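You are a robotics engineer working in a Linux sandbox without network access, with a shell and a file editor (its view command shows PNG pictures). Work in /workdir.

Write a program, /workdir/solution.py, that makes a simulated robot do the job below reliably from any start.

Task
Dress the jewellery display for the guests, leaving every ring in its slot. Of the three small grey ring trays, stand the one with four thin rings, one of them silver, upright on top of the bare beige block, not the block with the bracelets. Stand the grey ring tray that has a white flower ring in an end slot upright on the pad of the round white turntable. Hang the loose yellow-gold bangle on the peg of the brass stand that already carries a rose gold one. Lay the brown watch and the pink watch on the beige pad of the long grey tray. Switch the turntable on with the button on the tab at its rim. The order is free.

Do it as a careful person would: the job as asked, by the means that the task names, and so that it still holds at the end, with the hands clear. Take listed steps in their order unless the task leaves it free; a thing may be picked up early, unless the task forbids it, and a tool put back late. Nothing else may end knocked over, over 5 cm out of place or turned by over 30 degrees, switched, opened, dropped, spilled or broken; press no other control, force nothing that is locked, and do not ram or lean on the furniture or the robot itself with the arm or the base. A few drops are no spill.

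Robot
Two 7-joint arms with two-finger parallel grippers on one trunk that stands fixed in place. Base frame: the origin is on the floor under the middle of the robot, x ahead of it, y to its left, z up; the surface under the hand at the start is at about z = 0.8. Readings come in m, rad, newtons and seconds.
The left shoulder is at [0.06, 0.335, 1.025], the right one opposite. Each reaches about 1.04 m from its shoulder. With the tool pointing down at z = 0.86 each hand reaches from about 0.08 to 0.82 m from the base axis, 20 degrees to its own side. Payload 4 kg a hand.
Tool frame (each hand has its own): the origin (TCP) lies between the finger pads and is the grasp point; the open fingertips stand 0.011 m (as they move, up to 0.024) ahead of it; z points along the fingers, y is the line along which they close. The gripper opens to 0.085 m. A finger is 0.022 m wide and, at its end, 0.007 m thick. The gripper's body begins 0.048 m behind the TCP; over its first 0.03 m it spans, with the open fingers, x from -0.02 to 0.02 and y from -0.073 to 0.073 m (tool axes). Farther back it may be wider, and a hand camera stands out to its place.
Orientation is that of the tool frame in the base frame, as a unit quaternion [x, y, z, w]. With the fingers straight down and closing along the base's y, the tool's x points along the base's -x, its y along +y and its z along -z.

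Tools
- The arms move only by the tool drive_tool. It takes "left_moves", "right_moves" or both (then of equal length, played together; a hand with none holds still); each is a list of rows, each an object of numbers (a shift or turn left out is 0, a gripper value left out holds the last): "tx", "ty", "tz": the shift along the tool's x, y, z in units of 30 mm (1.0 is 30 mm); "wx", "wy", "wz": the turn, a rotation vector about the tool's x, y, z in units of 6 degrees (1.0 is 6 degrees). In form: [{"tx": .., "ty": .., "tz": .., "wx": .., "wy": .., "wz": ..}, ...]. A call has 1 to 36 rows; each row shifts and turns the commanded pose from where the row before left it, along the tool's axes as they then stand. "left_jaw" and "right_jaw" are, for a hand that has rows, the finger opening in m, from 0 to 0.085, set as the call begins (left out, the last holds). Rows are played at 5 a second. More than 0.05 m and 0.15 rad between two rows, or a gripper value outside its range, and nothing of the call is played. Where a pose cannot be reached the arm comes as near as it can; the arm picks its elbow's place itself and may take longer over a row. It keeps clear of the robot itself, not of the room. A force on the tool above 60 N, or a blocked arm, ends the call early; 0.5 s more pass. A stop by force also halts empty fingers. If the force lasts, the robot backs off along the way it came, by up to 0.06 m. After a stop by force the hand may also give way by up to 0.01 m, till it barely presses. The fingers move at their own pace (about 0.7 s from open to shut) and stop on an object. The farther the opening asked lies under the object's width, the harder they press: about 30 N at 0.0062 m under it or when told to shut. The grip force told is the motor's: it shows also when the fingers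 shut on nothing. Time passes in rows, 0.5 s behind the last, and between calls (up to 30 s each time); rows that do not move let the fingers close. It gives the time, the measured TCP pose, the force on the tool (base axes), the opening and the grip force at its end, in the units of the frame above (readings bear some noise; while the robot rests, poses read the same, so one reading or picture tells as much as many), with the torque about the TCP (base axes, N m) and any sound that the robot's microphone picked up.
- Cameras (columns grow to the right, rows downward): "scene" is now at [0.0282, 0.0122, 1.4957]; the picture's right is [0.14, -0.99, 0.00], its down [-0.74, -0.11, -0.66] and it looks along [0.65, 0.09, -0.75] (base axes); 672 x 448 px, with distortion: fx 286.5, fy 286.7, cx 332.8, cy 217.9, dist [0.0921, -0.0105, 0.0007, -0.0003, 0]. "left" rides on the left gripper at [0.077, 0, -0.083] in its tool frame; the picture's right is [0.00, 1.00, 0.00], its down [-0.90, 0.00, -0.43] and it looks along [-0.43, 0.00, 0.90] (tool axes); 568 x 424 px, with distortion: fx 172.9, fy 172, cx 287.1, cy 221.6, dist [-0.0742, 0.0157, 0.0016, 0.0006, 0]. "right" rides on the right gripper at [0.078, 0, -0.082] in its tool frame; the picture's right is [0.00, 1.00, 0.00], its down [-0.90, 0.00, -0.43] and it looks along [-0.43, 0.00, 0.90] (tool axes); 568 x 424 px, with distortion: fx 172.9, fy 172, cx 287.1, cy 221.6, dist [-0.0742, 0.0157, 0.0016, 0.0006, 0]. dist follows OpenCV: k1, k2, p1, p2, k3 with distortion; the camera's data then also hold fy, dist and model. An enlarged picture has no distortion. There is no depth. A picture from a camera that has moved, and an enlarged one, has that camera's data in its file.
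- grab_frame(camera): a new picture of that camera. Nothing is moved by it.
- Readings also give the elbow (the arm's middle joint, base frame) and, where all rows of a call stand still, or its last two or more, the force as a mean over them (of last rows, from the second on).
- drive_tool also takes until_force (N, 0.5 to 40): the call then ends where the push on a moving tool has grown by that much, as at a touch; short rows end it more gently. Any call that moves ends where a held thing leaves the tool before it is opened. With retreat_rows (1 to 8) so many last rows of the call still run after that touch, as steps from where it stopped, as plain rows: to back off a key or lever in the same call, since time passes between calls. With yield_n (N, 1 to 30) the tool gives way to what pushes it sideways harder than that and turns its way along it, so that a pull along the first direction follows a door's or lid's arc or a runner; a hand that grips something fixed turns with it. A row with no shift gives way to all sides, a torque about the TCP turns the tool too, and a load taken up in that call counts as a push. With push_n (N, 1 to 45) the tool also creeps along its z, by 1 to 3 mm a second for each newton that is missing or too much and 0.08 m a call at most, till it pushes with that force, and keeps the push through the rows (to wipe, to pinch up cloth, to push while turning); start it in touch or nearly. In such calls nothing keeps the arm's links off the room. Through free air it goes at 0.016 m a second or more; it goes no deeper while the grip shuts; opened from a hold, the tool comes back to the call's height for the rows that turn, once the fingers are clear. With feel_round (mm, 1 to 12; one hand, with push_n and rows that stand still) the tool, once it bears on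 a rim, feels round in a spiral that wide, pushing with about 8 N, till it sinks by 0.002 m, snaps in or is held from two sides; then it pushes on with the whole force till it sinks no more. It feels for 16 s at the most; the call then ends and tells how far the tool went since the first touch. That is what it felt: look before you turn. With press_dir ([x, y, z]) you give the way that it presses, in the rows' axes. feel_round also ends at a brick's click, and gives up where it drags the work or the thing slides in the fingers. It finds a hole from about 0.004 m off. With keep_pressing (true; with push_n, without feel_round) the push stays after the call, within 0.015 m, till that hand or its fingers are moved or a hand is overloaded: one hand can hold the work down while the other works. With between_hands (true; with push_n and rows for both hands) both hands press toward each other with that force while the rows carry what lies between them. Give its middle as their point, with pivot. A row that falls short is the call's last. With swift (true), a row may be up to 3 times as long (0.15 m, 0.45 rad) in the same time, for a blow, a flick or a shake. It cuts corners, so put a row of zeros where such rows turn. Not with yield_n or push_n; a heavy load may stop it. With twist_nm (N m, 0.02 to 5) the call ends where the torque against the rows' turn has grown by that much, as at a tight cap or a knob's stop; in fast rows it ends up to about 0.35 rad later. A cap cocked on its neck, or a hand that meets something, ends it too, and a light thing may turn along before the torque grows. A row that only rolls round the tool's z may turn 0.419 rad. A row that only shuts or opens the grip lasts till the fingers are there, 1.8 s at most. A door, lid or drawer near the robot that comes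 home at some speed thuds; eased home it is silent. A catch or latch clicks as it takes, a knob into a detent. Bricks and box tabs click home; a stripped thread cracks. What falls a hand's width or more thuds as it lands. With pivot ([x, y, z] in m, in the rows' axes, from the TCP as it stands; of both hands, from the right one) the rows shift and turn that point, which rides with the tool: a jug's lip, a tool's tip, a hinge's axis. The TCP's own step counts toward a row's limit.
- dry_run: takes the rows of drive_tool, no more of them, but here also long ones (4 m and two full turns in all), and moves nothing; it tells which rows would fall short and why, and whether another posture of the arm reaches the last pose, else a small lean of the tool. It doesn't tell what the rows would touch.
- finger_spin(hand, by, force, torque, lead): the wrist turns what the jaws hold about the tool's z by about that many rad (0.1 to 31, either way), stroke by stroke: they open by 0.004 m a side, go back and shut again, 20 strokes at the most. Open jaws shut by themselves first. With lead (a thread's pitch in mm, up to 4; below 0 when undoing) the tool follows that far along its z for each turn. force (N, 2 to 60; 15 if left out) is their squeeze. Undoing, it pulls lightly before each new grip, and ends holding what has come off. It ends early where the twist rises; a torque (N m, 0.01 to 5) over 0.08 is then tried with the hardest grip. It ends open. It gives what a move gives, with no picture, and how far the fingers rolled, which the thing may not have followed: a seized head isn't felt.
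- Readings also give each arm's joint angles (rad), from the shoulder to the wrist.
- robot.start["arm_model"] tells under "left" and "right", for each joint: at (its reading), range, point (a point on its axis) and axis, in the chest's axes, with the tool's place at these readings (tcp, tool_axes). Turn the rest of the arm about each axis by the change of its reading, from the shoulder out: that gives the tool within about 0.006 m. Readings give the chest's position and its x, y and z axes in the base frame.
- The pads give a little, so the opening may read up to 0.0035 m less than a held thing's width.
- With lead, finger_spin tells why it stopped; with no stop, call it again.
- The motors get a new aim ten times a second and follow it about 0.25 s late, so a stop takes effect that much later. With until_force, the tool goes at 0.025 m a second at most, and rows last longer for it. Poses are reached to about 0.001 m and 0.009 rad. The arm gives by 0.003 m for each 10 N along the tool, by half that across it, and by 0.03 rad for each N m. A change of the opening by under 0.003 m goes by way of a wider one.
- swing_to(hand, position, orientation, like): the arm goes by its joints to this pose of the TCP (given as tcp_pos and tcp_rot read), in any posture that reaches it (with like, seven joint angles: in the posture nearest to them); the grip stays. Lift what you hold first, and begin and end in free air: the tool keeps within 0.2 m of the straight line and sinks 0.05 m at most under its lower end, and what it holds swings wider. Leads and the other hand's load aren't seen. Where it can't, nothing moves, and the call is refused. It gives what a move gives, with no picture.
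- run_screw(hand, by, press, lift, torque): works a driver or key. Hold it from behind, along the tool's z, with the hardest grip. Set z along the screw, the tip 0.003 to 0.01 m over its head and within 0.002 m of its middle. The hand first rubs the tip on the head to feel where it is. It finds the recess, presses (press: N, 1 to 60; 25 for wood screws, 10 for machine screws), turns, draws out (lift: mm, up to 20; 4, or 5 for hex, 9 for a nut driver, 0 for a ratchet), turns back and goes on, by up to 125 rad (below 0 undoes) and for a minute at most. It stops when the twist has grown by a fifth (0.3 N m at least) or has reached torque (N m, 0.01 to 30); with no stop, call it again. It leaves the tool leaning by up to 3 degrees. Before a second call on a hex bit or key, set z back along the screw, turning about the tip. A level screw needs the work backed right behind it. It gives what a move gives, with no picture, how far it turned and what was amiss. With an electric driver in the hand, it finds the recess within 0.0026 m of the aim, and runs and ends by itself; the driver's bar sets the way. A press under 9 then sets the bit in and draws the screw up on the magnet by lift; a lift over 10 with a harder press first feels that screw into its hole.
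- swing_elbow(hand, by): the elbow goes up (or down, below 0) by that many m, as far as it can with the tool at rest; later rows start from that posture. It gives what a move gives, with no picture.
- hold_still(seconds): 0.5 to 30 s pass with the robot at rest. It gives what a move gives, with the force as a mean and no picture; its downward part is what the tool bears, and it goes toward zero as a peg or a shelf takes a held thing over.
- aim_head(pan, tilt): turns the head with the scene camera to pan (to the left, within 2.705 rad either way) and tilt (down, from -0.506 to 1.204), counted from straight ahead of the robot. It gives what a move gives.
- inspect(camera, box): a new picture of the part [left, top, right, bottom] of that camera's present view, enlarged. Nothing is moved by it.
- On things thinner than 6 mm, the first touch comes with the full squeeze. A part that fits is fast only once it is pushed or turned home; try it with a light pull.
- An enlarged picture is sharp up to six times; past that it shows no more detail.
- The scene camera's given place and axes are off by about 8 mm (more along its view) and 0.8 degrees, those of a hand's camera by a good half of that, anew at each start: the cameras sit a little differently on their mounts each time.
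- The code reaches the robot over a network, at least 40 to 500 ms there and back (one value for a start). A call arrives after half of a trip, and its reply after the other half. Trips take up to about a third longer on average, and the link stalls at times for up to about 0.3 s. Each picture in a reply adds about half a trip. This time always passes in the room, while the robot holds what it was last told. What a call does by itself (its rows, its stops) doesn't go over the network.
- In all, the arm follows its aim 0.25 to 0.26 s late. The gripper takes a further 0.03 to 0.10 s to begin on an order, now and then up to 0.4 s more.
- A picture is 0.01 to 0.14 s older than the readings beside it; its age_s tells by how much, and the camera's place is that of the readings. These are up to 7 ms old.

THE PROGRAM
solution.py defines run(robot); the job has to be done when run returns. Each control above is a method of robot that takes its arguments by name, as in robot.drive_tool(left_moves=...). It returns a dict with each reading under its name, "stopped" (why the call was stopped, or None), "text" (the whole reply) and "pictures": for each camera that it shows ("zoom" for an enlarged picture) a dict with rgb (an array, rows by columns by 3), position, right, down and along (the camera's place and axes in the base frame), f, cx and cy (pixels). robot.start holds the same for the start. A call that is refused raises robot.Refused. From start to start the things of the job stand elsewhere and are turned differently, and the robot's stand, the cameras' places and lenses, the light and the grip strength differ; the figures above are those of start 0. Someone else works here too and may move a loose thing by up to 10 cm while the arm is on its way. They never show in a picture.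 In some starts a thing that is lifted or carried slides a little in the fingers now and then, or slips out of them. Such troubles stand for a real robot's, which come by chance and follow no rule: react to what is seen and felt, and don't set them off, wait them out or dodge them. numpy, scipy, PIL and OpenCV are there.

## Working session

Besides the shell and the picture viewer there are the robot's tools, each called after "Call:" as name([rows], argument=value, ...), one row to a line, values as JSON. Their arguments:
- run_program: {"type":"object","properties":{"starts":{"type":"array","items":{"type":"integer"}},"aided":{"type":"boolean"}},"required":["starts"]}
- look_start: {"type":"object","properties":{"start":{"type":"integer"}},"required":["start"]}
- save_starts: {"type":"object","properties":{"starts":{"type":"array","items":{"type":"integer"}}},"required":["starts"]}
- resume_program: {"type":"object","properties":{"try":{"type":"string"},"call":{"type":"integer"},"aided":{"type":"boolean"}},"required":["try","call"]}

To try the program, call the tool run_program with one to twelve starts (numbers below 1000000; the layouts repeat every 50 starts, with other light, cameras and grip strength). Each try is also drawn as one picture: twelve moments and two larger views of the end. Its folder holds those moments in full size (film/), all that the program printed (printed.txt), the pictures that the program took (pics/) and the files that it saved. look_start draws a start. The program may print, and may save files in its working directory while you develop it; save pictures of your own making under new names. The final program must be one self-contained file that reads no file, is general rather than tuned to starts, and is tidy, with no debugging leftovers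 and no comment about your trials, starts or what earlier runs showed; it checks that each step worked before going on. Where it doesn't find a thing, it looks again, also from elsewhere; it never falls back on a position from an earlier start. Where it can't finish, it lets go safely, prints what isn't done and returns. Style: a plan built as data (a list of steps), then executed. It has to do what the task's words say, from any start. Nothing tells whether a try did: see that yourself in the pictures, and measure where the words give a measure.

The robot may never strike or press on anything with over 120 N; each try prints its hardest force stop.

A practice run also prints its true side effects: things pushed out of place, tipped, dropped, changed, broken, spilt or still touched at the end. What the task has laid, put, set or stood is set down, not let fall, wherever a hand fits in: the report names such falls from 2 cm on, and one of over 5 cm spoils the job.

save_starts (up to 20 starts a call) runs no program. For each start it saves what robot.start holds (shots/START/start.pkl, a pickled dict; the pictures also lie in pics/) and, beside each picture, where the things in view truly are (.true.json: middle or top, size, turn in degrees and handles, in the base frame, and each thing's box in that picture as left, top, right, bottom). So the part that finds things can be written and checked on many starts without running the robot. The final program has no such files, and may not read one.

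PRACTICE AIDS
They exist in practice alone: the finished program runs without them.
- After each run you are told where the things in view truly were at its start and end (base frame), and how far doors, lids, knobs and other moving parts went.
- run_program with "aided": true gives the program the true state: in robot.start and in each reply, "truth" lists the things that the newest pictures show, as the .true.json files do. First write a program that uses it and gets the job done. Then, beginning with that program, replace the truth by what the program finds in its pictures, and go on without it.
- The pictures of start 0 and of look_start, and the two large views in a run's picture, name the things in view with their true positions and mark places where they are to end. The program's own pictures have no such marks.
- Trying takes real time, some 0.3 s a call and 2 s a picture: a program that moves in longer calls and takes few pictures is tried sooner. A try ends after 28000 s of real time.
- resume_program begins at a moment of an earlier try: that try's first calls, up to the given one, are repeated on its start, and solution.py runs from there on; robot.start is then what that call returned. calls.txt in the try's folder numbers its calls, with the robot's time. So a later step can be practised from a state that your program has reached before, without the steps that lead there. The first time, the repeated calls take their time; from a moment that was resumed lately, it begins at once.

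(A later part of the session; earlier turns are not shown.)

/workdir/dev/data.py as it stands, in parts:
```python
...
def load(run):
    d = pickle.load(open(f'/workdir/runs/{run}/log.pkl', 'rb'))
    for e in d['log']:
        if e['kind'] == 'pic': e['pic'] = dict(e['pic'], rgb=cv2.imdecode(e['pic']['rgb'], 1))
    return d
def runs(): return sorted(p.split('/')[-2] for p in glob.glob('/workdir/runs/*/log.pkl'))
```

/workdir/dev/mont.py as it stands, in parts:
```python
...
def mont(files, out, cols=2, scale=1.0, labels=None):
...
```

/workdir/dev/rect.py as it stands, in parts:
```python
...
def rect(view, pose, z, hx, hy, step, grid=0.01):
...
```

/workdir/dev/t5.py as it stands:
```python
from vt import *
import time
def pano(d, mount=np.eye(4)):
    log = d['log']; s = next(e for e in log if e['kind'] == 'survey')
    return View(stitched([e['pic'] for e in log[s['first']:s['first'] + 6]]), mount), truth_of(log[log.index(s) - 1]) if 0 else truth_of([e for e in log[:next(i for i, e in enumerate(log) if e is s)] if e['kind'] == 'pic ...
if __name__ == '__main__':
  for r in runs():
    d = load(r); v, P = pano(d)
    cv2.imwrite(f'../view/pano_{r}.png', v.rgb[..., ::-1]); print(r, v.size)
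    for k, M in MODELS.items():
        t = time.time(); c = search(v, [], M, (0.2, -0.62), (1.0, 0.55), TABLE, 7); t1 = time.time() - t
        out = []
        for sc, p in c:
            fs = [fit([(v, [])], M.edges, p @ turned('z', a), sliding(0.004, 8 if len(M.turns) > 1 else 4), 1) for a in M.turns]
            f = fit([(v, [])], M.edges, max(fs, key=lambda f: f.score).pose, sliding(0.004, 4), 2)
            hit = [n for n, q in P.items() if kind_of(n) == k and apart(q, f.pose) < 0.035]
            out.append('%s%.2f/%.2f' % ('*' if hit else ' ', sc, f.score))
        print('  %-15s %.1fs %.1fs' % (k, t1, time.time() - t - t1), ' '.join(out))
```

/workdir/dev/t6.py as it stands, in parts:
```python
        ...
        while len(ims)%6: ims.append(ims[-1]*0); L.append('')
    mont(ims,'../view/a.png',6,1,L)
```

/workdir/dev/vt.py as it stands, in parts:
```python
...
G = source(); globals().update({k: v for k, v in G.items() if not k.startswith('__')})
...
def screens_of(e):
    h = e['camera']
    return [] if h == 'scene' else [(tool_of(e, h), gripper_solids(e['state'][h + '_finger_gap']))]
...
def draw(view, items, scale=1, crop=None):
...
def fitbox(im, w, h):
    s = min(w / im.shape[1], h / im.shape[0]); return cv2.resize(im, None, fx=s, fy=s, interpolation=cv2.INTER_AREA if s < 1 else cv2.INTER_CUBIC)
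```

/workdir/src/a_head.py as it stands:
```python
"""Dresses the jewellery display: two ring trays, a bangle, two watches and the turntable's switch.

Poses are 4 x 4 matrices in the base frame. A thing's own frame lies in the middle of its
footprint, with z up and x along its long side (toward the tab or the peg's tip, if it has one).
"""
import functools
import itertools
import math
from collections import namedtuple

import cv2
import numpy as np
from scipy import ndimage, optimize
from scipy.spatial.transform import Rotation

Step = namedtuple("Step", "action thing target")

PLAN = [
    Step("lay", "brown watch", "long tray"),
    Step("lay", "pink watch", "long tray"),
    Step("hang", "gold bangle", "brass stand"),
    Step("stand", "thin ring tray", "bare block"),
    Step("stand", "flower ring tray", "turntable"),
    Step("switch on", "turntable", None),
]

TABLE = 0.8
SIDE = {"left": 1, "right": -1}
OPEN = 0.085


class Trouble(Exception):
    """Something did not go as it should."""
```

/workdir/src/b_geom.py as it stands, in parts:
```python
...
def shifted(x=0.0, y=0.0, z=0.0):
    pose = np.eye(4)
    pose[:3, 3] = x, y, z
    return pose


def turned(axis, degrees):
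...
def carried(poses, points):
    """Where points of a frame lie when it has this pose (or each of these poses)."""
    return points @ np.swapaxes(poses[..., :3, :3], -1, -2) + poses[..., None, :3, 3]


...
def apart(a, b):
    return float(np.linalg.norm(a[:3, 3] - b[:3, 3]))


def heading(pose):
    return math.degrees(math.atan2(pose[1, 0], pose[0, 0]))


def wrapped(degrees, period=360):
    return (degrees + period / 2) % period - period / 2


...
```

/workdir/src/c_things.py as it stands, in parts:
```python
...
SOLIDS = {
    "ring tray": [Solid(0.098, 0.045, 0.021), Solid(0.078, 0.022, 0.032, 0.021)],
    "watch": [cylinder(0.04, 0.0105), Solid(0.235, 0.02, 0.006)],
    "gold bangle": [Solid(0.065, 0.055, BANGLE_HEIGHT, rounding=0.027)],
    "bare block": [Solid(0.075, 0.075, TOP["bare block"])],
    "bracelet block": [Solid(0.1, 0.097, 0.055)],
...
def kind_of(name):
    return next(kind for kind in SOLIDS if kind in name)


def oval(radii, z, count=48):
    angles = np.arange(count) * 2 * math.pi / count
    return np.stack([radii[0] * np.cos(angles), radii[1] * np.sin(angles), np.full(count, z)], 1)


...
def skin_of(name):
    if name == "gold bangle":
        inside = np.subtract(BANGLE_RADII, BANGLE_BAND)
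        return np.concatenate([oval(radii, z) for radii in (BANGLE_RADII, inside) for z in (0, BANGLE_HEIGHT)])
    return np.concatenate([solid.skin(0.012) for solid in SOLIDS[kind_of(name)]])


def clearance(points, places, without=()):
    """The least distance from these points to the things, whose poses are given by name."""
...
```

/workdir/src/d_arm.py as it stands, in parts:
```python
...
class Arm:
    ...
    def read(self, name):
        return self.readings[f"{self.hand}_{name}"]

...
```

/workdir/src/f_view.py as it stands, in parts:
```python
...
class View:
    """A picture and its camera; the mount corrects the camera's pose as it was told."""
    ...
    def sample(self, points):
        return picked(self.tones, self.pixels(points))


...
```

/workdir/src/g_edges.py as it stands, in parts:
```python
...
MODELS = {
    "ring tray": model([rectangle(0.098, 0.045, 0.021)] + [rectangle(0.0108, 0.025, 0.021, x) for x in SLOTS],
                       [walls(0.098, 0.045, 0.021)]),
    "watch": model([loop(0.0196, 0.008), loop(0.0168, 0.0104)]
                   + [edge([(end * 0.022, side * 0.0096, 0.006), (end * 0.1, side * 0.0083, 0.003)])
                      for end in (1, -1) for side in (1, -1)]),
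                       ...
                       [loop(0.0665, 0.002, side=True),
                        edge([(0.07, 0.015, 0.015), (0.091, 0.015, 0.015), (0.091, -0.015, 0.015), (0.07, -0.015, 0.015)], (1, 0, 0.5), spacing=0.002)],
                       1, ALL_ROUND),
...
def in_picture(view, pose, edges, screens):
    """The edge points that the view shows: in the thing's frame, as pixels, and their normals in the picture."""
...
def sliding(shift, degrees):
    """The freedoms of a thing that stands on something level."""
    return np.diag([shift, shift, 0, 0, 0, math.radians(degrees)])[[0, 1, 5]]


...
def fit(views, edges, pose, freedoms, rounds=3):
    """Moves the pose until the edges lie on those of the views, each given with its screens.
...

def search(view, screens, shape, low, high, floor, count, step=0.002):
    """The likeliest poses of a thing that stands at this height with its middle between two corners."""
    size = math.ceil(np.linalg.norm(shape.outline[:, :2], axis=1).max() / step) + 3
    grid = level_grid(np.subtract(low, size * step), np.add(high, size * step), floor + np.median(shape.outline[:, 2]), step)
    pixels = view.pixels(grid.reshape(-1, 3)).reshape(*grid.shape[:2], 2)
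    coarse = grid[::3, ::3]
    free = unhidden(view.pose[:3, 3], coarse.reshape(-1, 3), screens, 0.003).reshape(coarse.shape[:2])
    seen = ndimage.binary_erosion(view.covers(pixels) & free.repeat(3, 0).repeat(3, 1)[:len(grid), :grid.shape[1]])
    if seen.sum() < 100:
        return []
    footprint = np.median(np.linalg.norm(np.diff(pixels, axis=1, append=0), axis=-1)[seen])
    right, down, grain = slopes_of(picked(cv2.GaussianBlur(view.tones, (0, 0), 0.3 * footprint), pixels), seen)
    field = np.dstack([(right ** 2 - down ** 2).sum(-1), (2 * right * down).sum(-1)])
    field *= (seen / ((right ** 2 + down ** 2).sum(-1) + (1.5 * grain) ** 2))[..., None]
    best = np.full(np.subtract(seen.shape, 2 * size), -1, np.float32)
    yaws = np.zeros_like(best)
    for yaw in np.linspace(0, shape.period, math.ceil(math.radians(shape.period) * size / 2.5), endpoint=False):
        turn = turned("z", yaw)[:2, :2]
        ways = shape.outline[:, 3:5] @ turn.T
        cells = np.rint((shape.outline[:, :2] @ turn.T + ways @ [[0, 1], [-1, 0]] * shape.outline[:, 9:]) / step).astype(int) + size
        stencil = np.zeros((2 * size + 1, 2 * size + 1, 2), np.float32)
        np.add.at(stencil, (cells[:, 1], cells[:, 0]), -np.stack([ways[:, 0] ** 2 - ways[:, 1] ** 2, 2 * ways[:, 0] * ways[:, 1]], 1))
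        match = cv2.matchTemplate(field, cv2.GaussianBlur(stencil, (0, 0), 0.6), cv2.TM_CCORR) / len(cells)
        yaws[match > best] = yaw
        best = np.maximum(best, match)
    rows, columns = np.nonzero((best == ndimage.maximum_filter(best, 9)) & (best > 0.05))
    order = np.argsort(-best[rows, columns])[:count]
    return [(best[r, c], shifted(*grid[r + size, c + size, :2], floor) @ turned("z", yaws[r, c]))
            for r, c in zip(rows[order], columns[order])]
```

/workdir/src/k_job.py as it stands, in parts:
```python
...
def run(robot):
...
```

```bash
cd /workdir && cat > src/h_eyes.py <<'E'
# ------------------------------------------------------------------------ finding the things

Colour = namedtuple("Colour", "red blue tolerance")
GREY = Colour(0.12, -0.13, 0.1)
GREY_TRAYS = ("thin ring tray", "flower ring tray", "third ring tray")
COLOURS = {
    "turntable": Colour(0, 0, 0.4),
    "pink watch": Colour(0.75, 0.22, 0.3),
    "brown watch": Colour(0.44, -0.38, 0.3),
    "bare block": Colour(0.14, -0.16, 0.12),
    "brass stand": Colour(0.3, -0.52, 0.35),
    "long tray": Colour(0.3, -0.37, 0.22),
    "gold bangle": Colour(0.42, -0.55, 0.3),
    "bracelet block": Colour(0.14, -0.22, 0.12),
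    "plinth": Colour(0.07, -0.02, 0.15),
    "green ring tray": Colour(-0.12, -0.08, 0.08),
    "pink ring tray": Colour(0.27, 0.04, 0.08),
    **dict.fromkeys(GREY_TRAYS, GREY),
}
SWATCHES = {
    "turntable": oval((0.0645, 0.0645), 0.034),
    "watch": np.array(list(itertools.product((-0.08, -0.06, -0.04, 0.04, 0.06, 0.08), (-0.003, 0.003), [0.004]))),
    "bare block": oval((0.03, 0.03), 0.052),
    "brass stand": oval((0.04, 0.04), 0.008),
    "long tray": oval((0.08, 0.01), 0.031),
    "gold bangle": oval((0.031, 0.026), 0.005),
    "bracelet block": oval((0.03, 0.035), 0.052),
    "plinth": oval((0.058, 0.04), 0.015),
    "ring tray": np.array(list(itertools.product(np.linspace(-0.04, 0.04, 6), (-0.0175, 0.0175), [0.021]))),
}
WORKTOP = ((0.17, -0.66), (0.95, 0.62))
Candidate = namedtuple("Candidate", "rating score pose")


def tones_of(view, name, pose):
    return np.median(view.sample(carried(pose, SWATCHES[kind_of(name)])), 0)


class Eyes:
    """Finds the things in the pictures and keeps their places."""

    def __init__(self, cameras, places):
        self.cameras, self.places = cameras, places
        self.white = np.zeros(3)

    def others(self, name, floor):
        """The other things as screens, as far as they rise above this height."""
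        return [(place, [solid for solid in SOLIDS[kind_of(other)] if place[2, 3] + solid.top > floor + 0.007])
                for other, place in self.places.items() if other != name]

    def locate(self, name, view, screens, region=WORKTOP, floors=(TABLE,)):
        """The likeliest place of a thing by its outline and colour, with a preference for where it was."""
        shape, colour, known = MODELS[kind_of(name)], COLOURS[name], self.places.get(name)
        best = Candidate(-1.0, 0.0, None)
        for floor in floors:
            hiding = screens + self.others(name, floor)
            for score, pose in search(view, hiding, shape, *region, floor):
                share = len(in_picture(view, pose, shape.outline, hiding)[0]) / len(shape.outline)
                score /= max(share, 0.45) ** 0.7
                off = np.linalg.norm((tones_of(view, name, pose) - self.white)[1:] - colour[:2])
                rating = score - 2 * max(0.0, off - colour.tolerance) - max(0.0, np.hypot(*pose[:2, 3]) - 0.95) * 3
                rating += 0.1 * (known is not None and apart(pose, known) < 0.01)
                if rating > best.rating:
                    best = Candidate(rating, score, pose)
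        return best

    def refined(self, name, view, screens, pose):
        """Fits all of a thing's edges. A round thing's yaw is sought all round, unless it has kept its place."""
        shape, known = MODELS[kind_of(name)], self.places.get(name)
        views = [(view, screens + self.others(name, pose[2, 3]))]
        starts = [pose @ turned("z", turn) for turn in shape.turns]
        if len(starts) > 1 and known is not None and apart(pose, known) < 0.006:
            starts = [pose @ turned("z", heading(known) - heading(pose))]
        start = max((fit(views, shape.edges, start, sliding(0.004, 8), 1) for start in starts), key=lambda found: found.score)
        return fit(views, shape.edges, start.pose, sliding(0.003, 4))

    def take_stock(self, view):
        """Finds every thing anew. The grey trays are not yet told apart."""
        self.places.clear()
        for name in COLOURS:
            found = self.locate(name, view, [])
            if found.rating > 0.38:
                self.places[name] = self.refined(name, view, [], found.pose).pose
                if name == "turntable":
                    self.white = tones_of(view, name, self.places[name])
            if DEBUG: print('   %-17s %.2f %.2f' % (name, found.rating, found.score))

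    def calibrate(self, views):
        """Corrects the cameras' mounts until their views, each with its screens, agree on where the things are."""
        mounts, names = self.cameras.mounts, list(self.places)
        spread = np.array([[0.008, 0.008, 0.014] + [0.013] * 3 if camera == "scene" else
                           [0.004, 0.004, 0.007] + [0.008] * 3 for camera in mounts])
        first = np.array([self.places[name] for name in names])
        middles = np.array([[[0, 0, MODELS[kind_of(name)].outline[:, 2].mean()]] for name in names])
        unknowns = np.zeros(spread.size + 2 * len(names))

        def unpacked(values):
            poses = first.copy()
            poses[:, :2, 3] += 0.01 * values[spread.size:].reshape(-1, 2)
            return dict(zip(mounts, map(twisted, values[:spread.size].reshape(-1, 6) * spread))), poses

        def errors(values, sightings):
            trial, poses = unpacked(values)
            points = carried(poses, middles)[:, 0]
            misses = np.concatenate([(view.pixels(points[seen], view.told @ trial[camera]) - pixels) * weights
                                     for camera, view, seen, pixels, weights in sightings])
            squares = (misses ** 2).sum(1, keepdims=True) / 2 + 1e-9
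            return np.concatenate([(misses * np.sqrt(np.log1p(squares) / squares)).ravel(),
                                   values[:spread.size], 0.01 * values[spread.size:]])

        for span in (0.035, 0.008, 0.004):
            sightings = []
            for camera, view, screens in views:
                edges = [MODELS[kind_of(name)].edges for name in names]
                fits = [fit([(view, screens)], shape, self.places[name], sliding(span, 3)) for name, shape in zip(names, edges)]
                seen = [i for i, found in enumerate(fits) if found.score > 0.1 and found.count > 0.5 * len(edges[i])]
                points = carried(np.array([found.pose for found in fits]), middles)[seen, 0]
                grain = np.linalg.norm(points - view.pose[:3, 3], axis=1, keepdims=True) / view.focal[0]
                sightings.append((camera, view, seen, view.pixels(points), grain / (0.0004 + 0.25 * grain)))
            unknowns = optimize.least_squares(errors, unknowns, args=(sightings,), max_nfev=60).x
            trial, poses = unpacked(unknowns)
            self.places.update(zip(names, poses))
            for camera, mount in mounts.items():
                mount[:] = trial[camera]
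            if DEBUG:
                e = np.linalg.norm(errors(unknowns, sightings)[:-len(unknowns)].reshape(-1, 2), axis=1); print('   span', span, len(e), np.round(np.percentile(e, [50, 75, 90]), 2))


E
python3 - <<'E'
p='src/g_edges.py'; s=open(p).read()
s=s.replace('''def search(view, screens, shape, low, high, floor, count, step=0.002):
    """The likeliest poses of a thing that stands at this height with its middle between two corners."""
    size = math.ceil(np.linalg.norm(shape.outline[:, :2], axis=1).max() / step) + 3
''','''def search(view, screens, shape, low, high, floor, count=12):
    """The likeliest poses of a thing that stands at this height with its middle between two corners."""
    radius = np.linalg.norm(shape.outline[:, :2], axis=1).max()
    step = max(0.002, radius / 36)
    size = math.ceil(radius / step) + 3
''')
s=s.rstrip('\n')+'\n\n\n'
open(p,'w').write(s)
p='src/a_head.py'; s=open(p).read()
s=s.replace("OPEN = 0.085\n","OPEN = 0.085\nDEBUG = False\n")
open(p,'w').write(s)
E
cd dev && cat > t8.py <<'E'
"""survey + calibration on the logs; saves runs/X/cal.pkl"""
from t5 import *
class Cam: pass
def setup(run):
    d=load(run); c=Cam(); c.mounts={k:np.eye(4) for k in ('scene','left','right')}
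    E=Eyes(c,{}); v,P=pano(d,c.mounts['scene']); t=time.time()
    E.take_stock(v); t1=time.time()
    views=[(e['camera'],View(e['pic'],c.mounts[e['camera']]),screens_of(e)) for e in d['log'][:8]]
    E.calibrate(views+[('scene',v,[])]); t2=time.time()
    E.take_stock(v)
    pickle.dump((c.mounts,E.places,E.white),open(f'/workdir/runs/{run}/cal.pkl','wb'))
    err={}
    for n,p in E.places.items():
        Q=[q for m,q in P.items() if m==n or (n in GREY_TRAYS and m in GREY_TRAYS)]
        if Q and n not in('plinth',):
            q=min(Q,key=lambda q:apart(p,q)); per={'bare block':90,'turntable':360,'brass stand':360}.get(n,180)
            err[n]=(np.linalg.norm((p-q)[:2,3])*1000,wrapped(heading(p)-heading(q),per))
    print(run,'%.0fs %.0fs'%(t1-t,t2-t1),'missing',[n for n in COLOURS if n not in E.places],'med %.1f'%np.median([e[0] for e in err.values()]),{n:(round(a,1),round(b)) for n,(a,b) in err.items() if a>2.5 or abs(b)>3},flush=True)
if __name__=='__main__':
    G['DEBUG']=len(sys.argv)==2
    for r in sys.argv[1:]: setup(r)
E
export OMP_NUM_THREADS=1 OPENBLAS_NUM_THREADS=1; python3 t8.py 007_start5
```

```text
   turntable         0.61 0.61
   pink watch        0.79 0.79
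   brown watch       0.67 0.67
   bare block        0.61 0.61
   brass stand       0.63 0.63
   long tray         0.57 0.57
   gold bangle       0.77 0.77
   bracelet block    0.50 0.51
   plinth            0.54 0.54
   green ring tray   0.58 0.58
   pink ring tray    0.39 0.57
   thin ring tray    0.52 0.52
   flower ring tray  0.51 0.51
   third ring tray   0.41 0.44
   span 0.035 75 [1.05 2.83 3.23]
   span 0.008 73 [0.62 0.91 1.55]
   span 0.004 73 [0.59 0.91 1.37]
   turntable         0.75 0.75
   pink watch        0.82 0.82
   brown watch       0.69 0.69
   bare block        0.68 0.68
   brass stand       0.70 0.70
   long tray         0.63 0.63
   gold bangle       0.78 0.78
   bracelet block    0.52 0.52
   plinth            0.61 0.61
   green ring tray   0.66 0.66
   pink ring tray    0.58 0.62
   thin ring tray    0.56 0.56
   flower ring tray  0.55 0.55
   third ring tray   0.50 0.50
007_start5 37s 27s missing [] med 1.0 {'turntable': (np.float64(0.4), 65), 'flower ring tray': (np.float64(2.8), 0), 'third ring tray': (np.float64(223.3), 32)}
```

```bash
cd /workdir/dev && export OMP_NUM_THREADS=1 OPENBLAS_NUM_THREADS=1; cat > /tmp/a.py <<'E'
import sys; sys.path.insert(0,'/workdir/dev')
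from t8 import *
import cProfile,pstats
cProfile.run("setup('007_start3')",'/tmp/prof'); pstats.Stats('/tmp/prof').sort_stats('tottime').print_stats(14)
E
python3 /tmp/a.py | cut -c1-150 | tail -24
```

```text
Mon Dec 21 17:50:26 2026    /tmp/prof

         2865647 function calls (2865525 primitive calls) in 90.732 seconds

   Ordered by: internal time
   List reduced from 403 to 14 due to restriction <14>

   ncalls  tottime  percall  cumtime  percall filename:lineno(function)
      966   50.595    0.052   50.595    0.052 {matchTemplate}
    32415    5.252    0.000   10.536    0.000 /workdir/src/f_view.py:34(pixels)
      526    5.014    0.010   15.193    0.029 /workdir/src/g_edges.py:109(fit)
    51303    4.835    0.000    4.835    0.000 {method 'reduce' of 'numpy.ufunc' objects}
       28    1.975    0.071   61.571    2.199 /workdir/src/g_edges.py:148(search)
    51242    1.717    0.000    2.046    0.000 /workdir/src/b_geom.py:28(carried)
    13214    1.587    0.000    3.770    0.000 /workdir/src/b_geom.py:84(hides)
     2542    1.510    0.001    1.510    0.001 {remap}
     3102    1.224    0.000    9.525    0.003 /workdir/src/h_eyes.py:102(errors)
     1088    0.976    0.001    3.486    0.003 /workdir/src/g_edges.py:86(edginess)
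       12    0.958    0.080    0.958    0.080 {warpAffine}
```

```bash
cd /workdir && python3 - <<'E'
p='src/g_edges.py'; s=open(p).read()
a=s.index("    field = np.dstack([(right ** 2"); b=s.index("    rows, columns = np.nonzero")
s=s[:a]+'''    field = (((right + 1j * down) ** 2).sum(-1) * seen / ((right ** 2 + down ** 2).sum(-1) + (1.5 * grain) ** 2))
    spectrum = fft.fft2(field.astype(np.complex64), [fft.next_fast_len(length) for length in field.shape])
    best = np.full(np.subtract(seen.shape, 2 * size), -1, np.float32)
    yaws = np.zeros_like(best)
    for yaw in np.linspace(0, shape.period, math.ceil(math.radians(shape.period) * size / 2.5), endpoint=False):
        turn = turned("z", yaw)[:2, :2]
        ways = shape.outline[:, 3:5] @ turn.T
        cells = np.rint((shape.outline[:, :2] @ turn.T + ways @ [[0, 1], [-1, 0]] * shape.outline[:, 9:]) / step).astype(int) + size
        stencil = np.zeros((2 * size + 1, 2 * size + 1), np.complex64)
        np.add.at(stencil, (cells[:, 1], cells[:, 0]), -(ways @ [1, 1j]) ** 2 / len(cells))
        match = fft.ifft2(spectrum * fft.fft2(ndimage.gaussian_filter(stencil, 0.6), spectrum.shape).conj()).real
        match = match[:len(best), :best.shape[1]]
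        yaws[match > best] = yaw
        best = np.maximum(best, match)
'''+s[b:]
s=s.replace('''    """The likeliest poses of a thing that stands at this height with its middle between two corners."""''',
'''    """The likeliest poses of a thing that stands at this height with its middle between two corners.

    The view is laid flat, and its edges' directions (as doubled angles) are matched with the outline's.
    """''')
open(p,'w').write(s)
p='src/a_head.py'; s=open(p).read()
s=s.replace("from scipy import ndimage","from scipy import fft, ndimage")
open(p,'w').write(s)
p='src/h_eyes.py'; s=open(p).read()
a=s.index("    def others("); b=s.index("    def refined(")
s=s[:a]+'''    def others(self, name):
        return [(place, SOLIDS[kind_of(other)]) for other, place in self.places.items() if other != name]

    def likeliest(self, name, view, screens, matches):
        """The best of a search's matches by outline and colour, with a preference for where the thing was."""
        outline, colour, known = MODELS[kind_of(name)].outline, COLOURS[name], self.places.get(name)
        best = Candidate(0.0, 0.0, None)
        for score, pose in matches:
            share = len(in_picture(view, pose, outline, screens + self.others(name))[0]) / len(outline)
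            score /= max(share, 0.45) ** 0.7
            off = np.linalg.norm((tones_of(view, name, pose) - self.white)[1:] - colour[:2])
            rating = score - 2 * max(0.0, off - colour.tolerance) - 3 * max(0.0, np.hypot(*pose[:2, 3]) - 0.95)
            rating += 0.1 * (known is not None and apart(pose, known) < 0.01)
            if rating > best.rating and share > 0.25 and clearance(carried(pose, skin_of(name)), self.places, [name]) > -0.007:
                best = Candidate(rating, score, pose)
        return best

'''+s[b:]
s=s.replace("self.others(name, pose[2, 3])","self.others(name)")
s=s.replace('''        self.places.clear()
        for name in COLOURS:
            found = self.locate(name, view, [])
''','''        self.places.clear()
        matches = {kind: search(view, [], shape, *WORKTOP, TABLE) for kind, shape in MODELS.items()}
        for name in COLOURS:
            found = self.likeliest(name, view, [], matches[kind_of(name)])
''')
open(p,'w').write(s)
E
cd dev; export OMP_NUM_THREADS=1 OPENBLAS_NUM_THREADS=1; sed -i 's/(round(a,1),round(b))/(round(float(a),1),round(b))/' t8.py; time (python3 t8.py 005_start4 006_start63 006_start2 007_start1 007_start3 007_start5 007_start6 007_start8 > /tmp/m1.txt &  python3 t8.py 006_start7 007_start9 007_start10 007_start11 007_start12 007_start14 007_start15 007_start16 > /tmp/m2.txt; wait); cat /tmp/m1.txt /tmp/m2.txt
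```

```text
005_start4 8s 11s missing [] med 1.0 {'turntable': (0.8, 79), 'bracelet block': (285.4, -13)}
006_start63 8s 15s missing ['green ring tray', 'pink ring tray'] med 1.0 {'turntable': (0.7, -160)}
006_start2 7s 17s missing [] med 0.8 {}
007_start1 10s 16s missing ['green ring tray'] med 1.1 {'turntable': (0.4, 163), 'brass stand': (2.7, 0), 'gold bangle': (383.1, 5), 'bracelet block': (356.7, 4), 'flower ring tray': (189.1, 23)}
007_start3 8s 16s missing [] med 1.5 {'turntable': (0.6, -170), 'brass stand': (7.7, -5), 'bracelet block': (320.8, -10)}
007_start5 9s 19s missing [] med 0.9 {'turntable': (0.5, 66), 'third ring tray': (223.3, 32)}
007_start6 7s 15s missing [] med 1.2 {'turntable': (0.6, -155)}
007_start8 6s 12s missing [] med 1.2 {}
006_start7 8s 16s missing [] med 0.9 {'turntable': (0.6, 92), 'bracelet block': (833.3, 88)}
007_start9 8s 14s missing [] med 1.3 {'turntable': (0.3, -131), 'bracelet block': (393.1, 90)}
007_start10 7s 17s missing [] med 1.5 {'turntable': (1.0, 140), 'gold bangle': (2.7, 6), 'bracelet block': (373.9, 6)}
007_start11 9s 17s missing [] med 2.4 {'long tray': (3.3, 0), 'gold bangle': (5.1, -2), 'flower ring tray': (3.0, 0), 'third ring tray': (3.4, -1)}
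007_start12 9s 18s missing [] med 1.3 {'turntable': (0.6, 161), 'gold bangle': (2.6, -1)}
007_start14 9s 15s missing [] med 1.2 {'turntable': (0.4, 105)}
007_start15 6s 17s missing [] med 1.2 {'turntable': (0.1, 162), 'gold bangle': (1.5, -4), 'bracelet block': (351.0, 52)}
007_start16 6s 13s missing [] med 0.7 {'turntable': (0.5, 90)}
real	4m32.432s
user	8m44.948s
sys	0m6.283s
```

```bash
cd /workdir/dev; export OMP_NUM_THREADS=1 OPENBLAS_NUM_THREADS=1; cat > t9.py <<'E'
from t8 import *
def restore(run):
    d=load(run); c=Cam(); c.mounts,places,white=pickle.load(open(f'/workdir/runs/{run}/cal.pkl','rb')); E=Eyes(c,places); E.white=white
    return d,c,E
if __name__=='__main__':
    ims=[]
    for r in sys.argv[1:]:
        d,c,E=restore(r); v,P=pano(d,c.mounts['scene'])
        im=draw(v,[(p,MODELS[kind_of(n)].edges,[],(0,0,255)) for n,p in E.places.items()])
        for n,p in E.places.items(): cv2.putText(im,n[:8],tuple(v.pixels(p[None,:3,3])[0].astype(int)+[-30,45]),0,0.7,(255,0,0),2)
        ims.append(fitbox(im[:,300:-200],950,600))
        print(r, 'switch' , any('switch' in t['name'] for e in d['log'][:20] if e['kind']=='pic' for t in e['truth'] or []))
        for sc,p in search(v,[],MODELS['bracelet block'],*WORKTOP,TABLE)[:5]: print('  ',round(sc,2),np.round(p[:2,3],2),np.round(tones_of(v,'bracelet block',p)-E.white,2),round(clearance(carried(p,skin_of('bracelet block')),E.places,['bracelet block']),4))
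    mont(ims,'../view/a.png',2)
E
python3 t9.py 007_start1 007_start3 007_start9 006_start63
```

```text
007_start1 switch True
   0.76 [ 0.67 -0.55] [ 0.01 -0.03 -0.05] 0.0464
   0.53 [ 0.5  -0.32] [-0.07  0.08 -0.22] 0.0459
   0.52 [0.62 0.17] [-0.18  0.19 -0.3 ] 0.015
   0.5 [ 0.5  -0.56] [ 0.01 -0.03 -0.02] 0.05
   0.49 [ 0.34 -0.06] [-0.13  0.16 -0.13] 0.0
007_start3 switch True
   0.76 [ 0.67 -0.5 ] [ 0.08 -0.09 -0.02] 0.05
   0.5 [0.62 0.22] [-0.17  0.11 -0.27] 0.05
   0.49 [ 0.61 -0.16] [-0.27  0.04 -0.08] -0.01
   0.49 [ 0.61 -0.13] [-0.34  0.04 -0.09] -0.01
   0.49 [ 0.49 -0.51] [ 0.05 -0.07  0.05] 0.05
007_start9 switch True
   0.65 [ 0.54 -0.66] [-0.71  0.15  0.02] 0.05
   0.61 [ 0.67 -0.45] [ 0.04 -0.04 -0.03] 0.0379
   0.59 [ 0.51 -0.66] [-0.71  0.16  0.03] 0.05
   0.53 [0.62 0.27] [-0.21  0.15 -0.17] 0.0305
   0.47 [ 0.49 -0.47] [ 0.03 -0.05 -0.01] 0.0411
006_start63 switch True
   0.78 [ 0.77 -0.6 ] [ 0.1  -0.12  0.05] 0.05
   0.63 [0.72 0.12] [-0.14  0.08 -0.18] 0.0374
   0.5 [ 0.91 -0.03] [-0.36 -0.02 -0.14] -0.011
   0.5 [ 0.59 -0.19] [-0.08  0.11 -0.24] -0.007
   0.5 [ 0.7  -0.22] [-0.35  0.03 -0.04] -0.01
```

View /workdir/view/a.png

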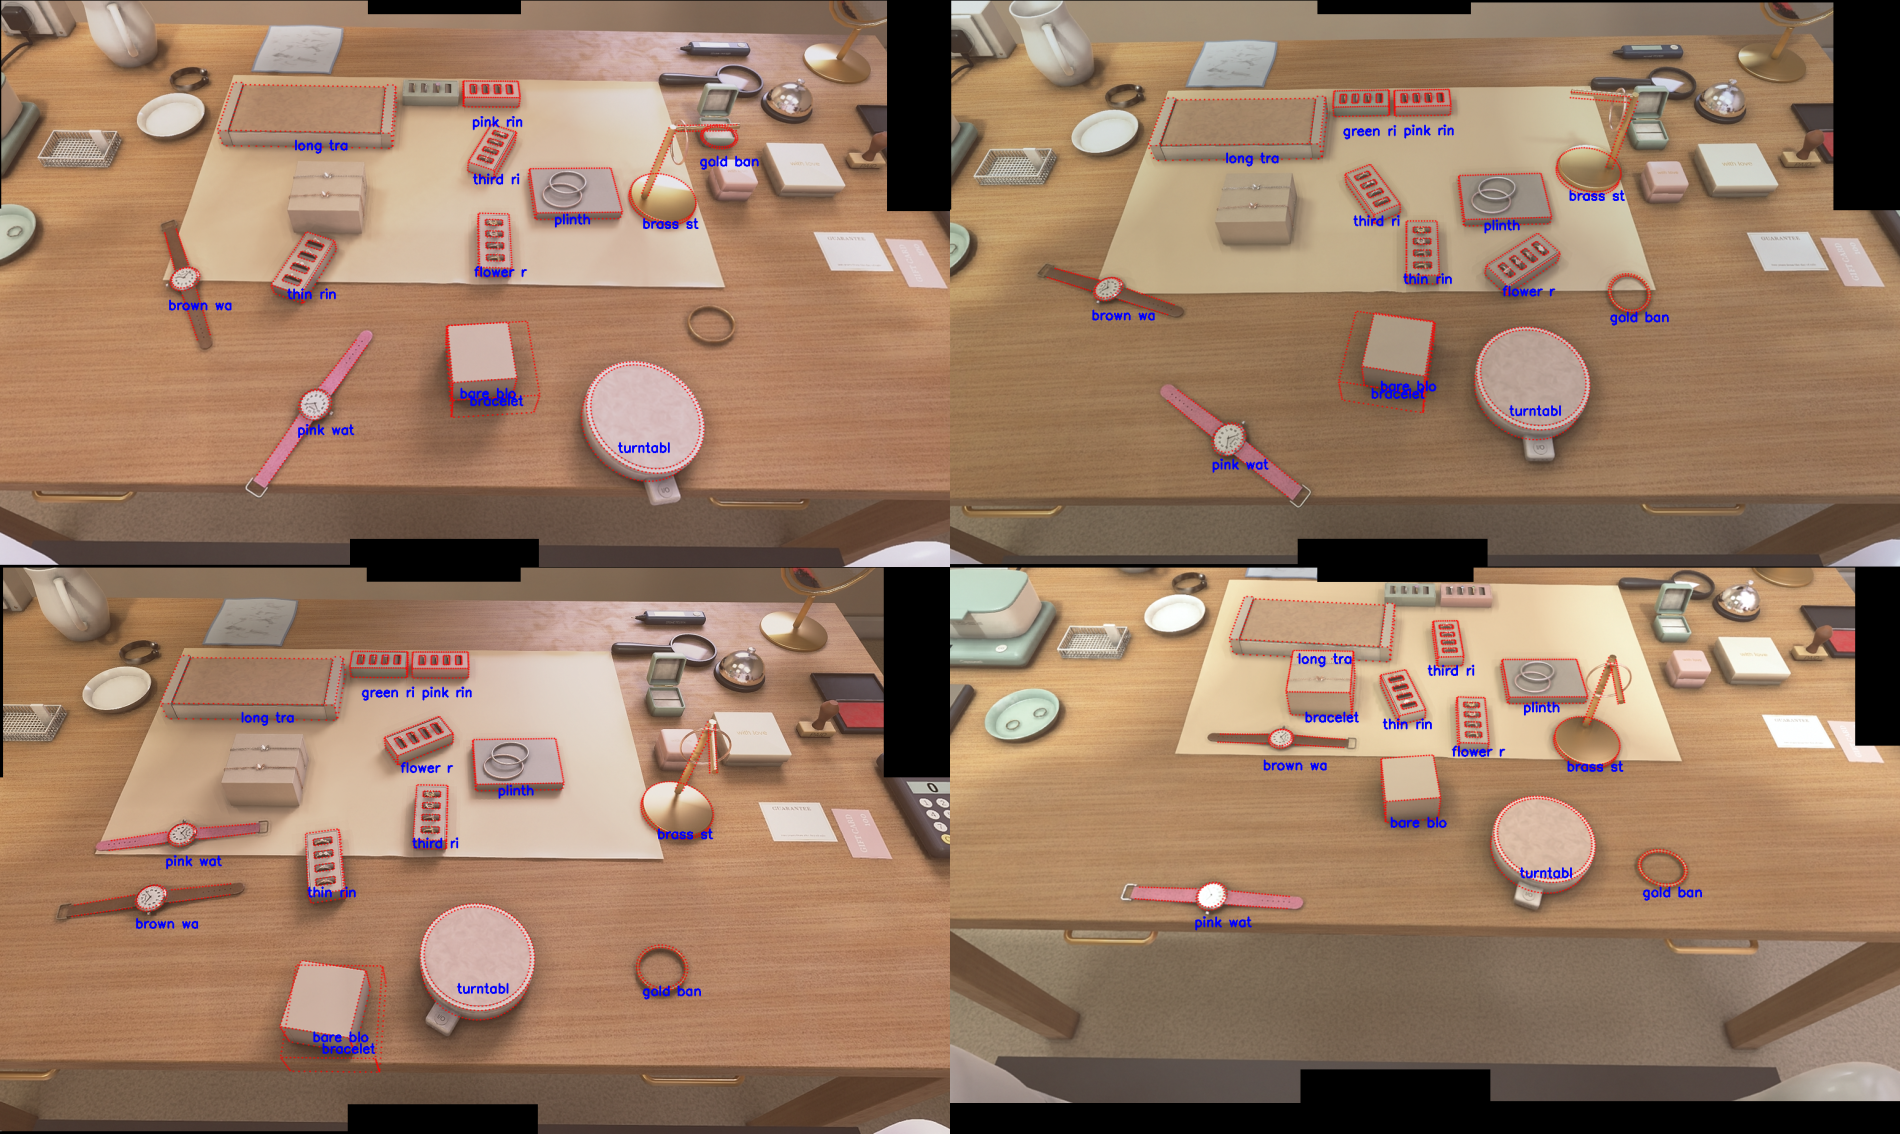

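```bash
cd /workdir && python3 - <<'E'
p='src/h_eyes.py'; s=open(p).read()
s=s.replace("outline, screens + self.others(name))[0])","outline, screens)[0])")
s=s.replace("clearance(carried(pose, skin_of(name)), self.places, [name]) > -0.007","clearance(carried(pose, core), self.places, [name]) > -0.002")
s=s.replace("        best = Candidate(0.0, 0.0, None)\n","        core = skin_of(name) * (0.9, 0.8, 0.6) + (0, 0, 0.003)\n        best = Candidate(0.0, 0.0, None)\n")
s=s.replace("key=lambda found: found.score)","\n                    key=lambda found: found.score * found.count)").replace("starts), \n","starts),\n")
s=s.replace("if found.rating > 0.38:","if found.score > 0.38 and found.rating > 0.25:")
open(p,'w').write(s)
p='src/g_edges.py'; s=open(p).read()
s=s.replace("(1, 0, 0.5), spacing=0.002","(1, 0, 1), spacing=0.002")
open(p,'w').write(s)
E
cd dev; export OMP_NUM_THREADS=1 OPENBLAS_NUM_THREADS=1; cat > /tmp/all8.sh <<'E'
python3 t8.py 005_start4 006_start63 006_start2 007_start1 007_start3 007_start5 007_start6 007_start8 > /tmp/m1.txt &  python3 t8.py 006_start7 007_start9 007_start10 007_start11 007_start12 007_start14 007_start15 007_start16 > /tmp/m2.txt; wait; cat /tmp/m1.txt /tmp/m2.txt
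E
bash /tmp/all8.sh
```

```text
005_start4 8s 14s missing [] med 1.0 {'bracelet block': (593.9, 90)}
006_start63 7s 15s missing ['pink ring tray', 'third ring tray'] med 1.0 {}
006_start2 9s 18s missing [] med 0.6 {}
007_start1 6s 15s missing [] med 0.8 {'flower ring tray': (189.8, 23)}
007_start3 7s 13s missing [] med 1.0 {'brass stand': (7.5, -3)}
007_start5 7s 15s missing [] med 1.0 {'flower ring tray': (2.8, 0), 'third ring tray': (223.3, 32)}
007_start6 7s 13s missing [] med 1.3 {}
007_start8 8s 15s missing [] med 1.2 {}
006_start7 8s 19s missing [] med 0.8 {'turntable': (0.6, 112), 'bracelet block': (833.2, 88)}
007_start9 7s 16s missing [] med 1.1 {}
007_start10 7s 18s missing [] med 1.3 {'brown watch': (2.8, 0), 'gold bangle': (2.7, 7)}
007_start11 7s 20s missing [] med 2.4 {'long tray': (3.3, 0), 'gold bangle': (5.1, -2), 'flower ring tray': (3.0, 0), 'third ring tray': (3.4, -1)}
007_start12 6s 12s missing [] med 1.2 {}
007_start14 6s 14s missing [] med 1.1 {}
007_start15 7s 15s missing [] med 1.1 {}
007_start16 6s 17s missing [] med 0.7 {'turntable': (0.2, -6)}
```

```bash
cd /workdir/dev; export OMP_NUM_THREADS=1 OPENBLAS_NUM_THREADS=1; python3 t9.py 005_start4 006_start7 007_start11 006_start63; cat > /tmp/a.py <<'E'
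import sys; sys.path.insert(0,'/workdir/dev')
from t9 import *
for r in runs():
    try: d,c,E=restore(r)
    except FileNotFoundError: continue
    v,P=pano(d,c.mounts['scene']); out=[]
    for n,p in E.places.items():
        if 'ring tray' in n: t=tones_of(v,n,p)-E.white; out.append('%s %5.2f %5.2f'%(n[:2],t[1],t[2]))
    print('%-12s'%r,' | '.join(out))
E
python3 /tmp/a.py
```

```text
005_start4 switch True
   0.67 [ 0.67 -0.55] [ 0.11 -0.13  0.04] 0.05
   0.49 [ 0.49 -0.56] [ 0.09 -0.11  0.06] 0.0179
   0.49 [ 0.73 -0.41] [-0.3   0.25 -0.22] 0.05
   0.48 [ 0.5  -0.65] [-0.21  0.29 -0.34] 0.05
   0.48 [0.68 0.56] [-0.37  0.01 -0.09] 0.05
006_start7 switch True
   0.78 [ 0.72 -0.55] [ 0.05 -0.06  0.05] 0.05
   0.51 [ 0.55 -0.65] [-0.12  0.17 -0.26] 0.0
   0.5 [0.67 0.17] [-0.11  0.11 -0.18] 0.05
   0.5 [ 0.78 -0.42] [-0.32  0.33 -0.42] 0.05
   0.49 [ 0.66 -0.18] [-0.29  0.08 -0.07] -0.01
007_start11 switch True
   0.75 [ 0.67 -0.55] [ 0.08 -0.09 -0.03] 0.05
   0.69 [0.62 0.17] [-0.13  0.09 -0.17] 0.0291
   0.5 [ 0.53 -0.65] [-0.29  0.36 -0.44] 0.05
   0.49 [ 0.74 -0.41] [-0.32  0.29 -0.29] 0.05
   0.48 [ 0.49 -0.56] [ 0.07 -0.08  0.  ] 0.05
006_start63 switch True
   0.78 [ 0.77 -0.6 ] [ 0.1  -0.12  0.05] 0.05
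   0.63 [0.72 0.12] [-0.13  0.08 -0.17] 0.037
   0.51 [ 0.91 -0.03] [-0.36 -0.02 -0.14] -0.011
   0.5 [ 0.59 -0.19] [-0.08  0.11 -0.24] -0.0067
   0.5 [ 0.7  -0.22] [-0.35  0.03 -0.04] -0.01
005_start4   gr -0.13 -0.02 | pi  0.20  0.06 | th  0.06 -0.04 | fl  0.06 -0.07 | th  0.06 -0.05
006_start2   gr -0.07 -0.10 | pi  0.28 -0.03 | th  0.10 -0.10 | fl  0.12 -0.10 | th  0.13 -0.12
006_start63  gr  0.05 -0.09 | th  0.06 -0.09 | fl  0.08 -0.10
006_start7   gr -0.04 -0.11 | pi  0.27 -0.04 | th  0.11 -0.10 | fl  0.10 -0.10 | th  0.13 -0.12
007_start1   gr -0.01 -0.24 | pi  0.30 -0.13 | th  0.17 -0.21 | fl  0.16 -0.09 | th  0.17 -0.18
007_start10  gr  0.01 -0.22 | pi  0.30 -0.10 | th  0.15 -0.07 | fl  0.20 -0.24 | th  0.15 -0.13
007_start11  gr -0.12 -0.09 | pi  0.21 -0.02 | th  0.08 -0.09 | fl  0.08 -0.07 | th  0.08 -0.11
007_start12  gr  0.00 -0.21 | pi  0.29 -0.14 | th  0.19 -0.23 | fl  0.21 -0.16 | th  0.15 -0.22
007_start14  gr -0.08 -0.10 | pi  0.22  0.01 | th  0.10 -0.11 | fl  0.11 -0.10 | th  0.10 -0.09
007_start15  gr -0.05 -0.21 | pi  0.30 -0.10 | th  0.16 -0.24 | fl  0.15 -0.18 | th  0.14 -0.12
007_start16  gr -0.00 -0.09 | pi  0.29 -0.04 | th  0.16 -0.10 | fl  0.17 -0.10 | th  0.14 -0.10
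007_start3   gr -0.11 -0.17 | pi  0.26 -0.09 | th  0.10 -0.16 | fl  0.09 -0.18 | th  0.10 -0.11
007_start5   gr -0.05 -0.11 | pi  0.20 -0.03 | th  0.12 -0.14 | fl  0.17 -0.14 | th  0.14 -0.07
007_start6   gr -0.13 -0.00 | pi  0.18  0.07 | th  0.07 -0.03 | fl  0.07 -0.05 | th  0.08 -0.06
007_start8   gr -0.10 -0.08 | pi  0.23  0.02 | th  0.11 -0.07 | fl  0.11 -0.09 | th  0.10 -0.05
007_start9   gr -0.06 -0.08 | pi  0.27  0.02 | th  0.12 -0.07 | fl  0.13 -0.06 | th  0.12 -0.04
```

View /workdir/view/a.png

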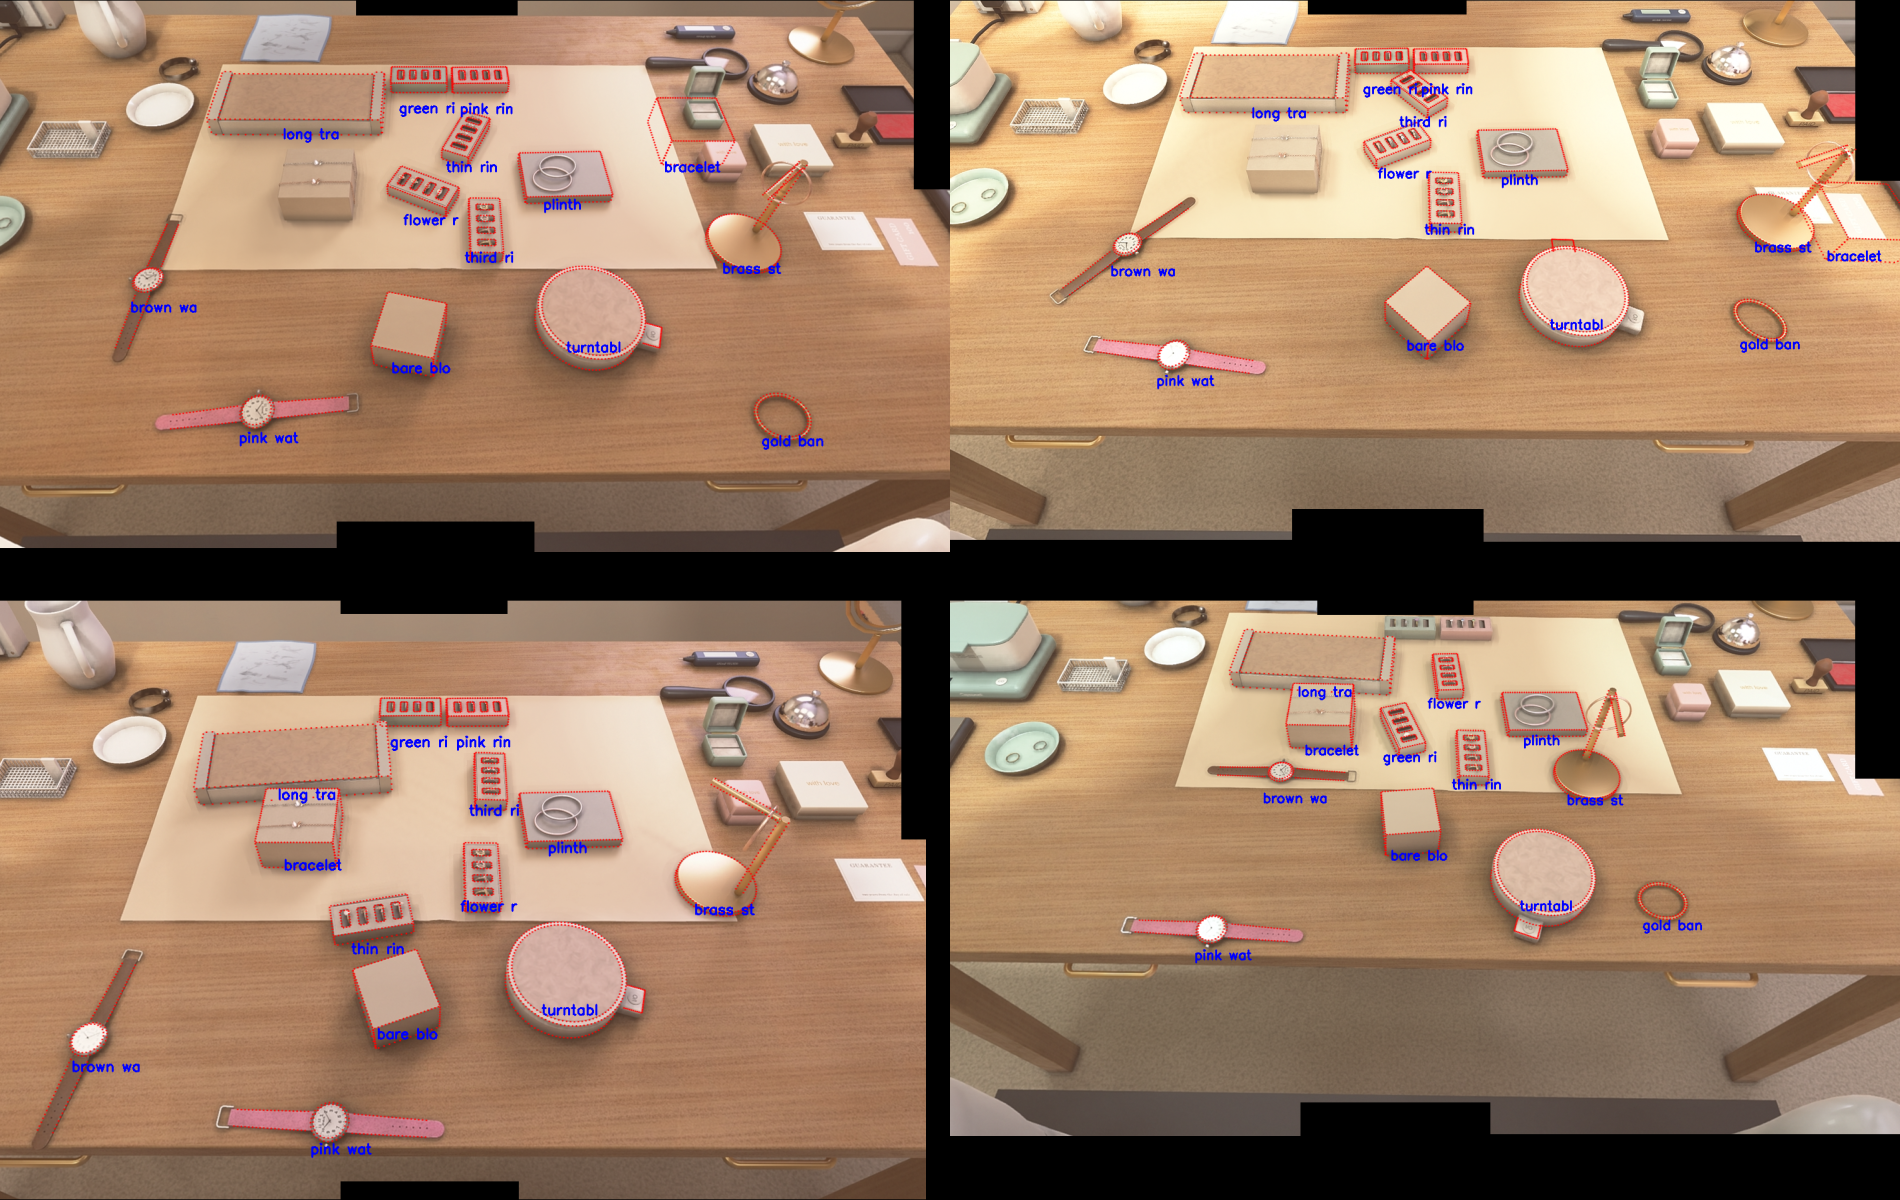

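```bash
cd /workdir/dev; export OMP_NUM_THREADS=1 OPENBLAS_NUM_THREADS=1; cat > /tmp/a.py <<'E'
import sys; sys.path.insert(0,'/workdir/dev')
from t9 import *
from rect import rect
ims=[]
for r in ['007_start1','007_start3','007_start9','007_start11','007_start14','006_start63']:
    d,c,E=restore(r); v,P=pano(d,c.mounts['scene'])
    p=E.places['bracelet block']; p=shifted(*p[:3,3])@turned('z',wrapped(heading(p),90))
    ims.append(rect(v,p,0.052,0.06,0.06,0.0004))
for r in ['007_start1','007_start3','007_start9','007_start11','007_start14','006_start63']:
    d,c,E=restore(r); v,P=pano(d,c.mounts['scene'])
    ims.append(rect(v,E.places['turntable']@shifted(0.075),0.016,0.03,0.03,0.0002,0.005))
mont(ims,'../view/a.png',6)
E
python3 /tmp/a.py
```

```text
(no output)
```

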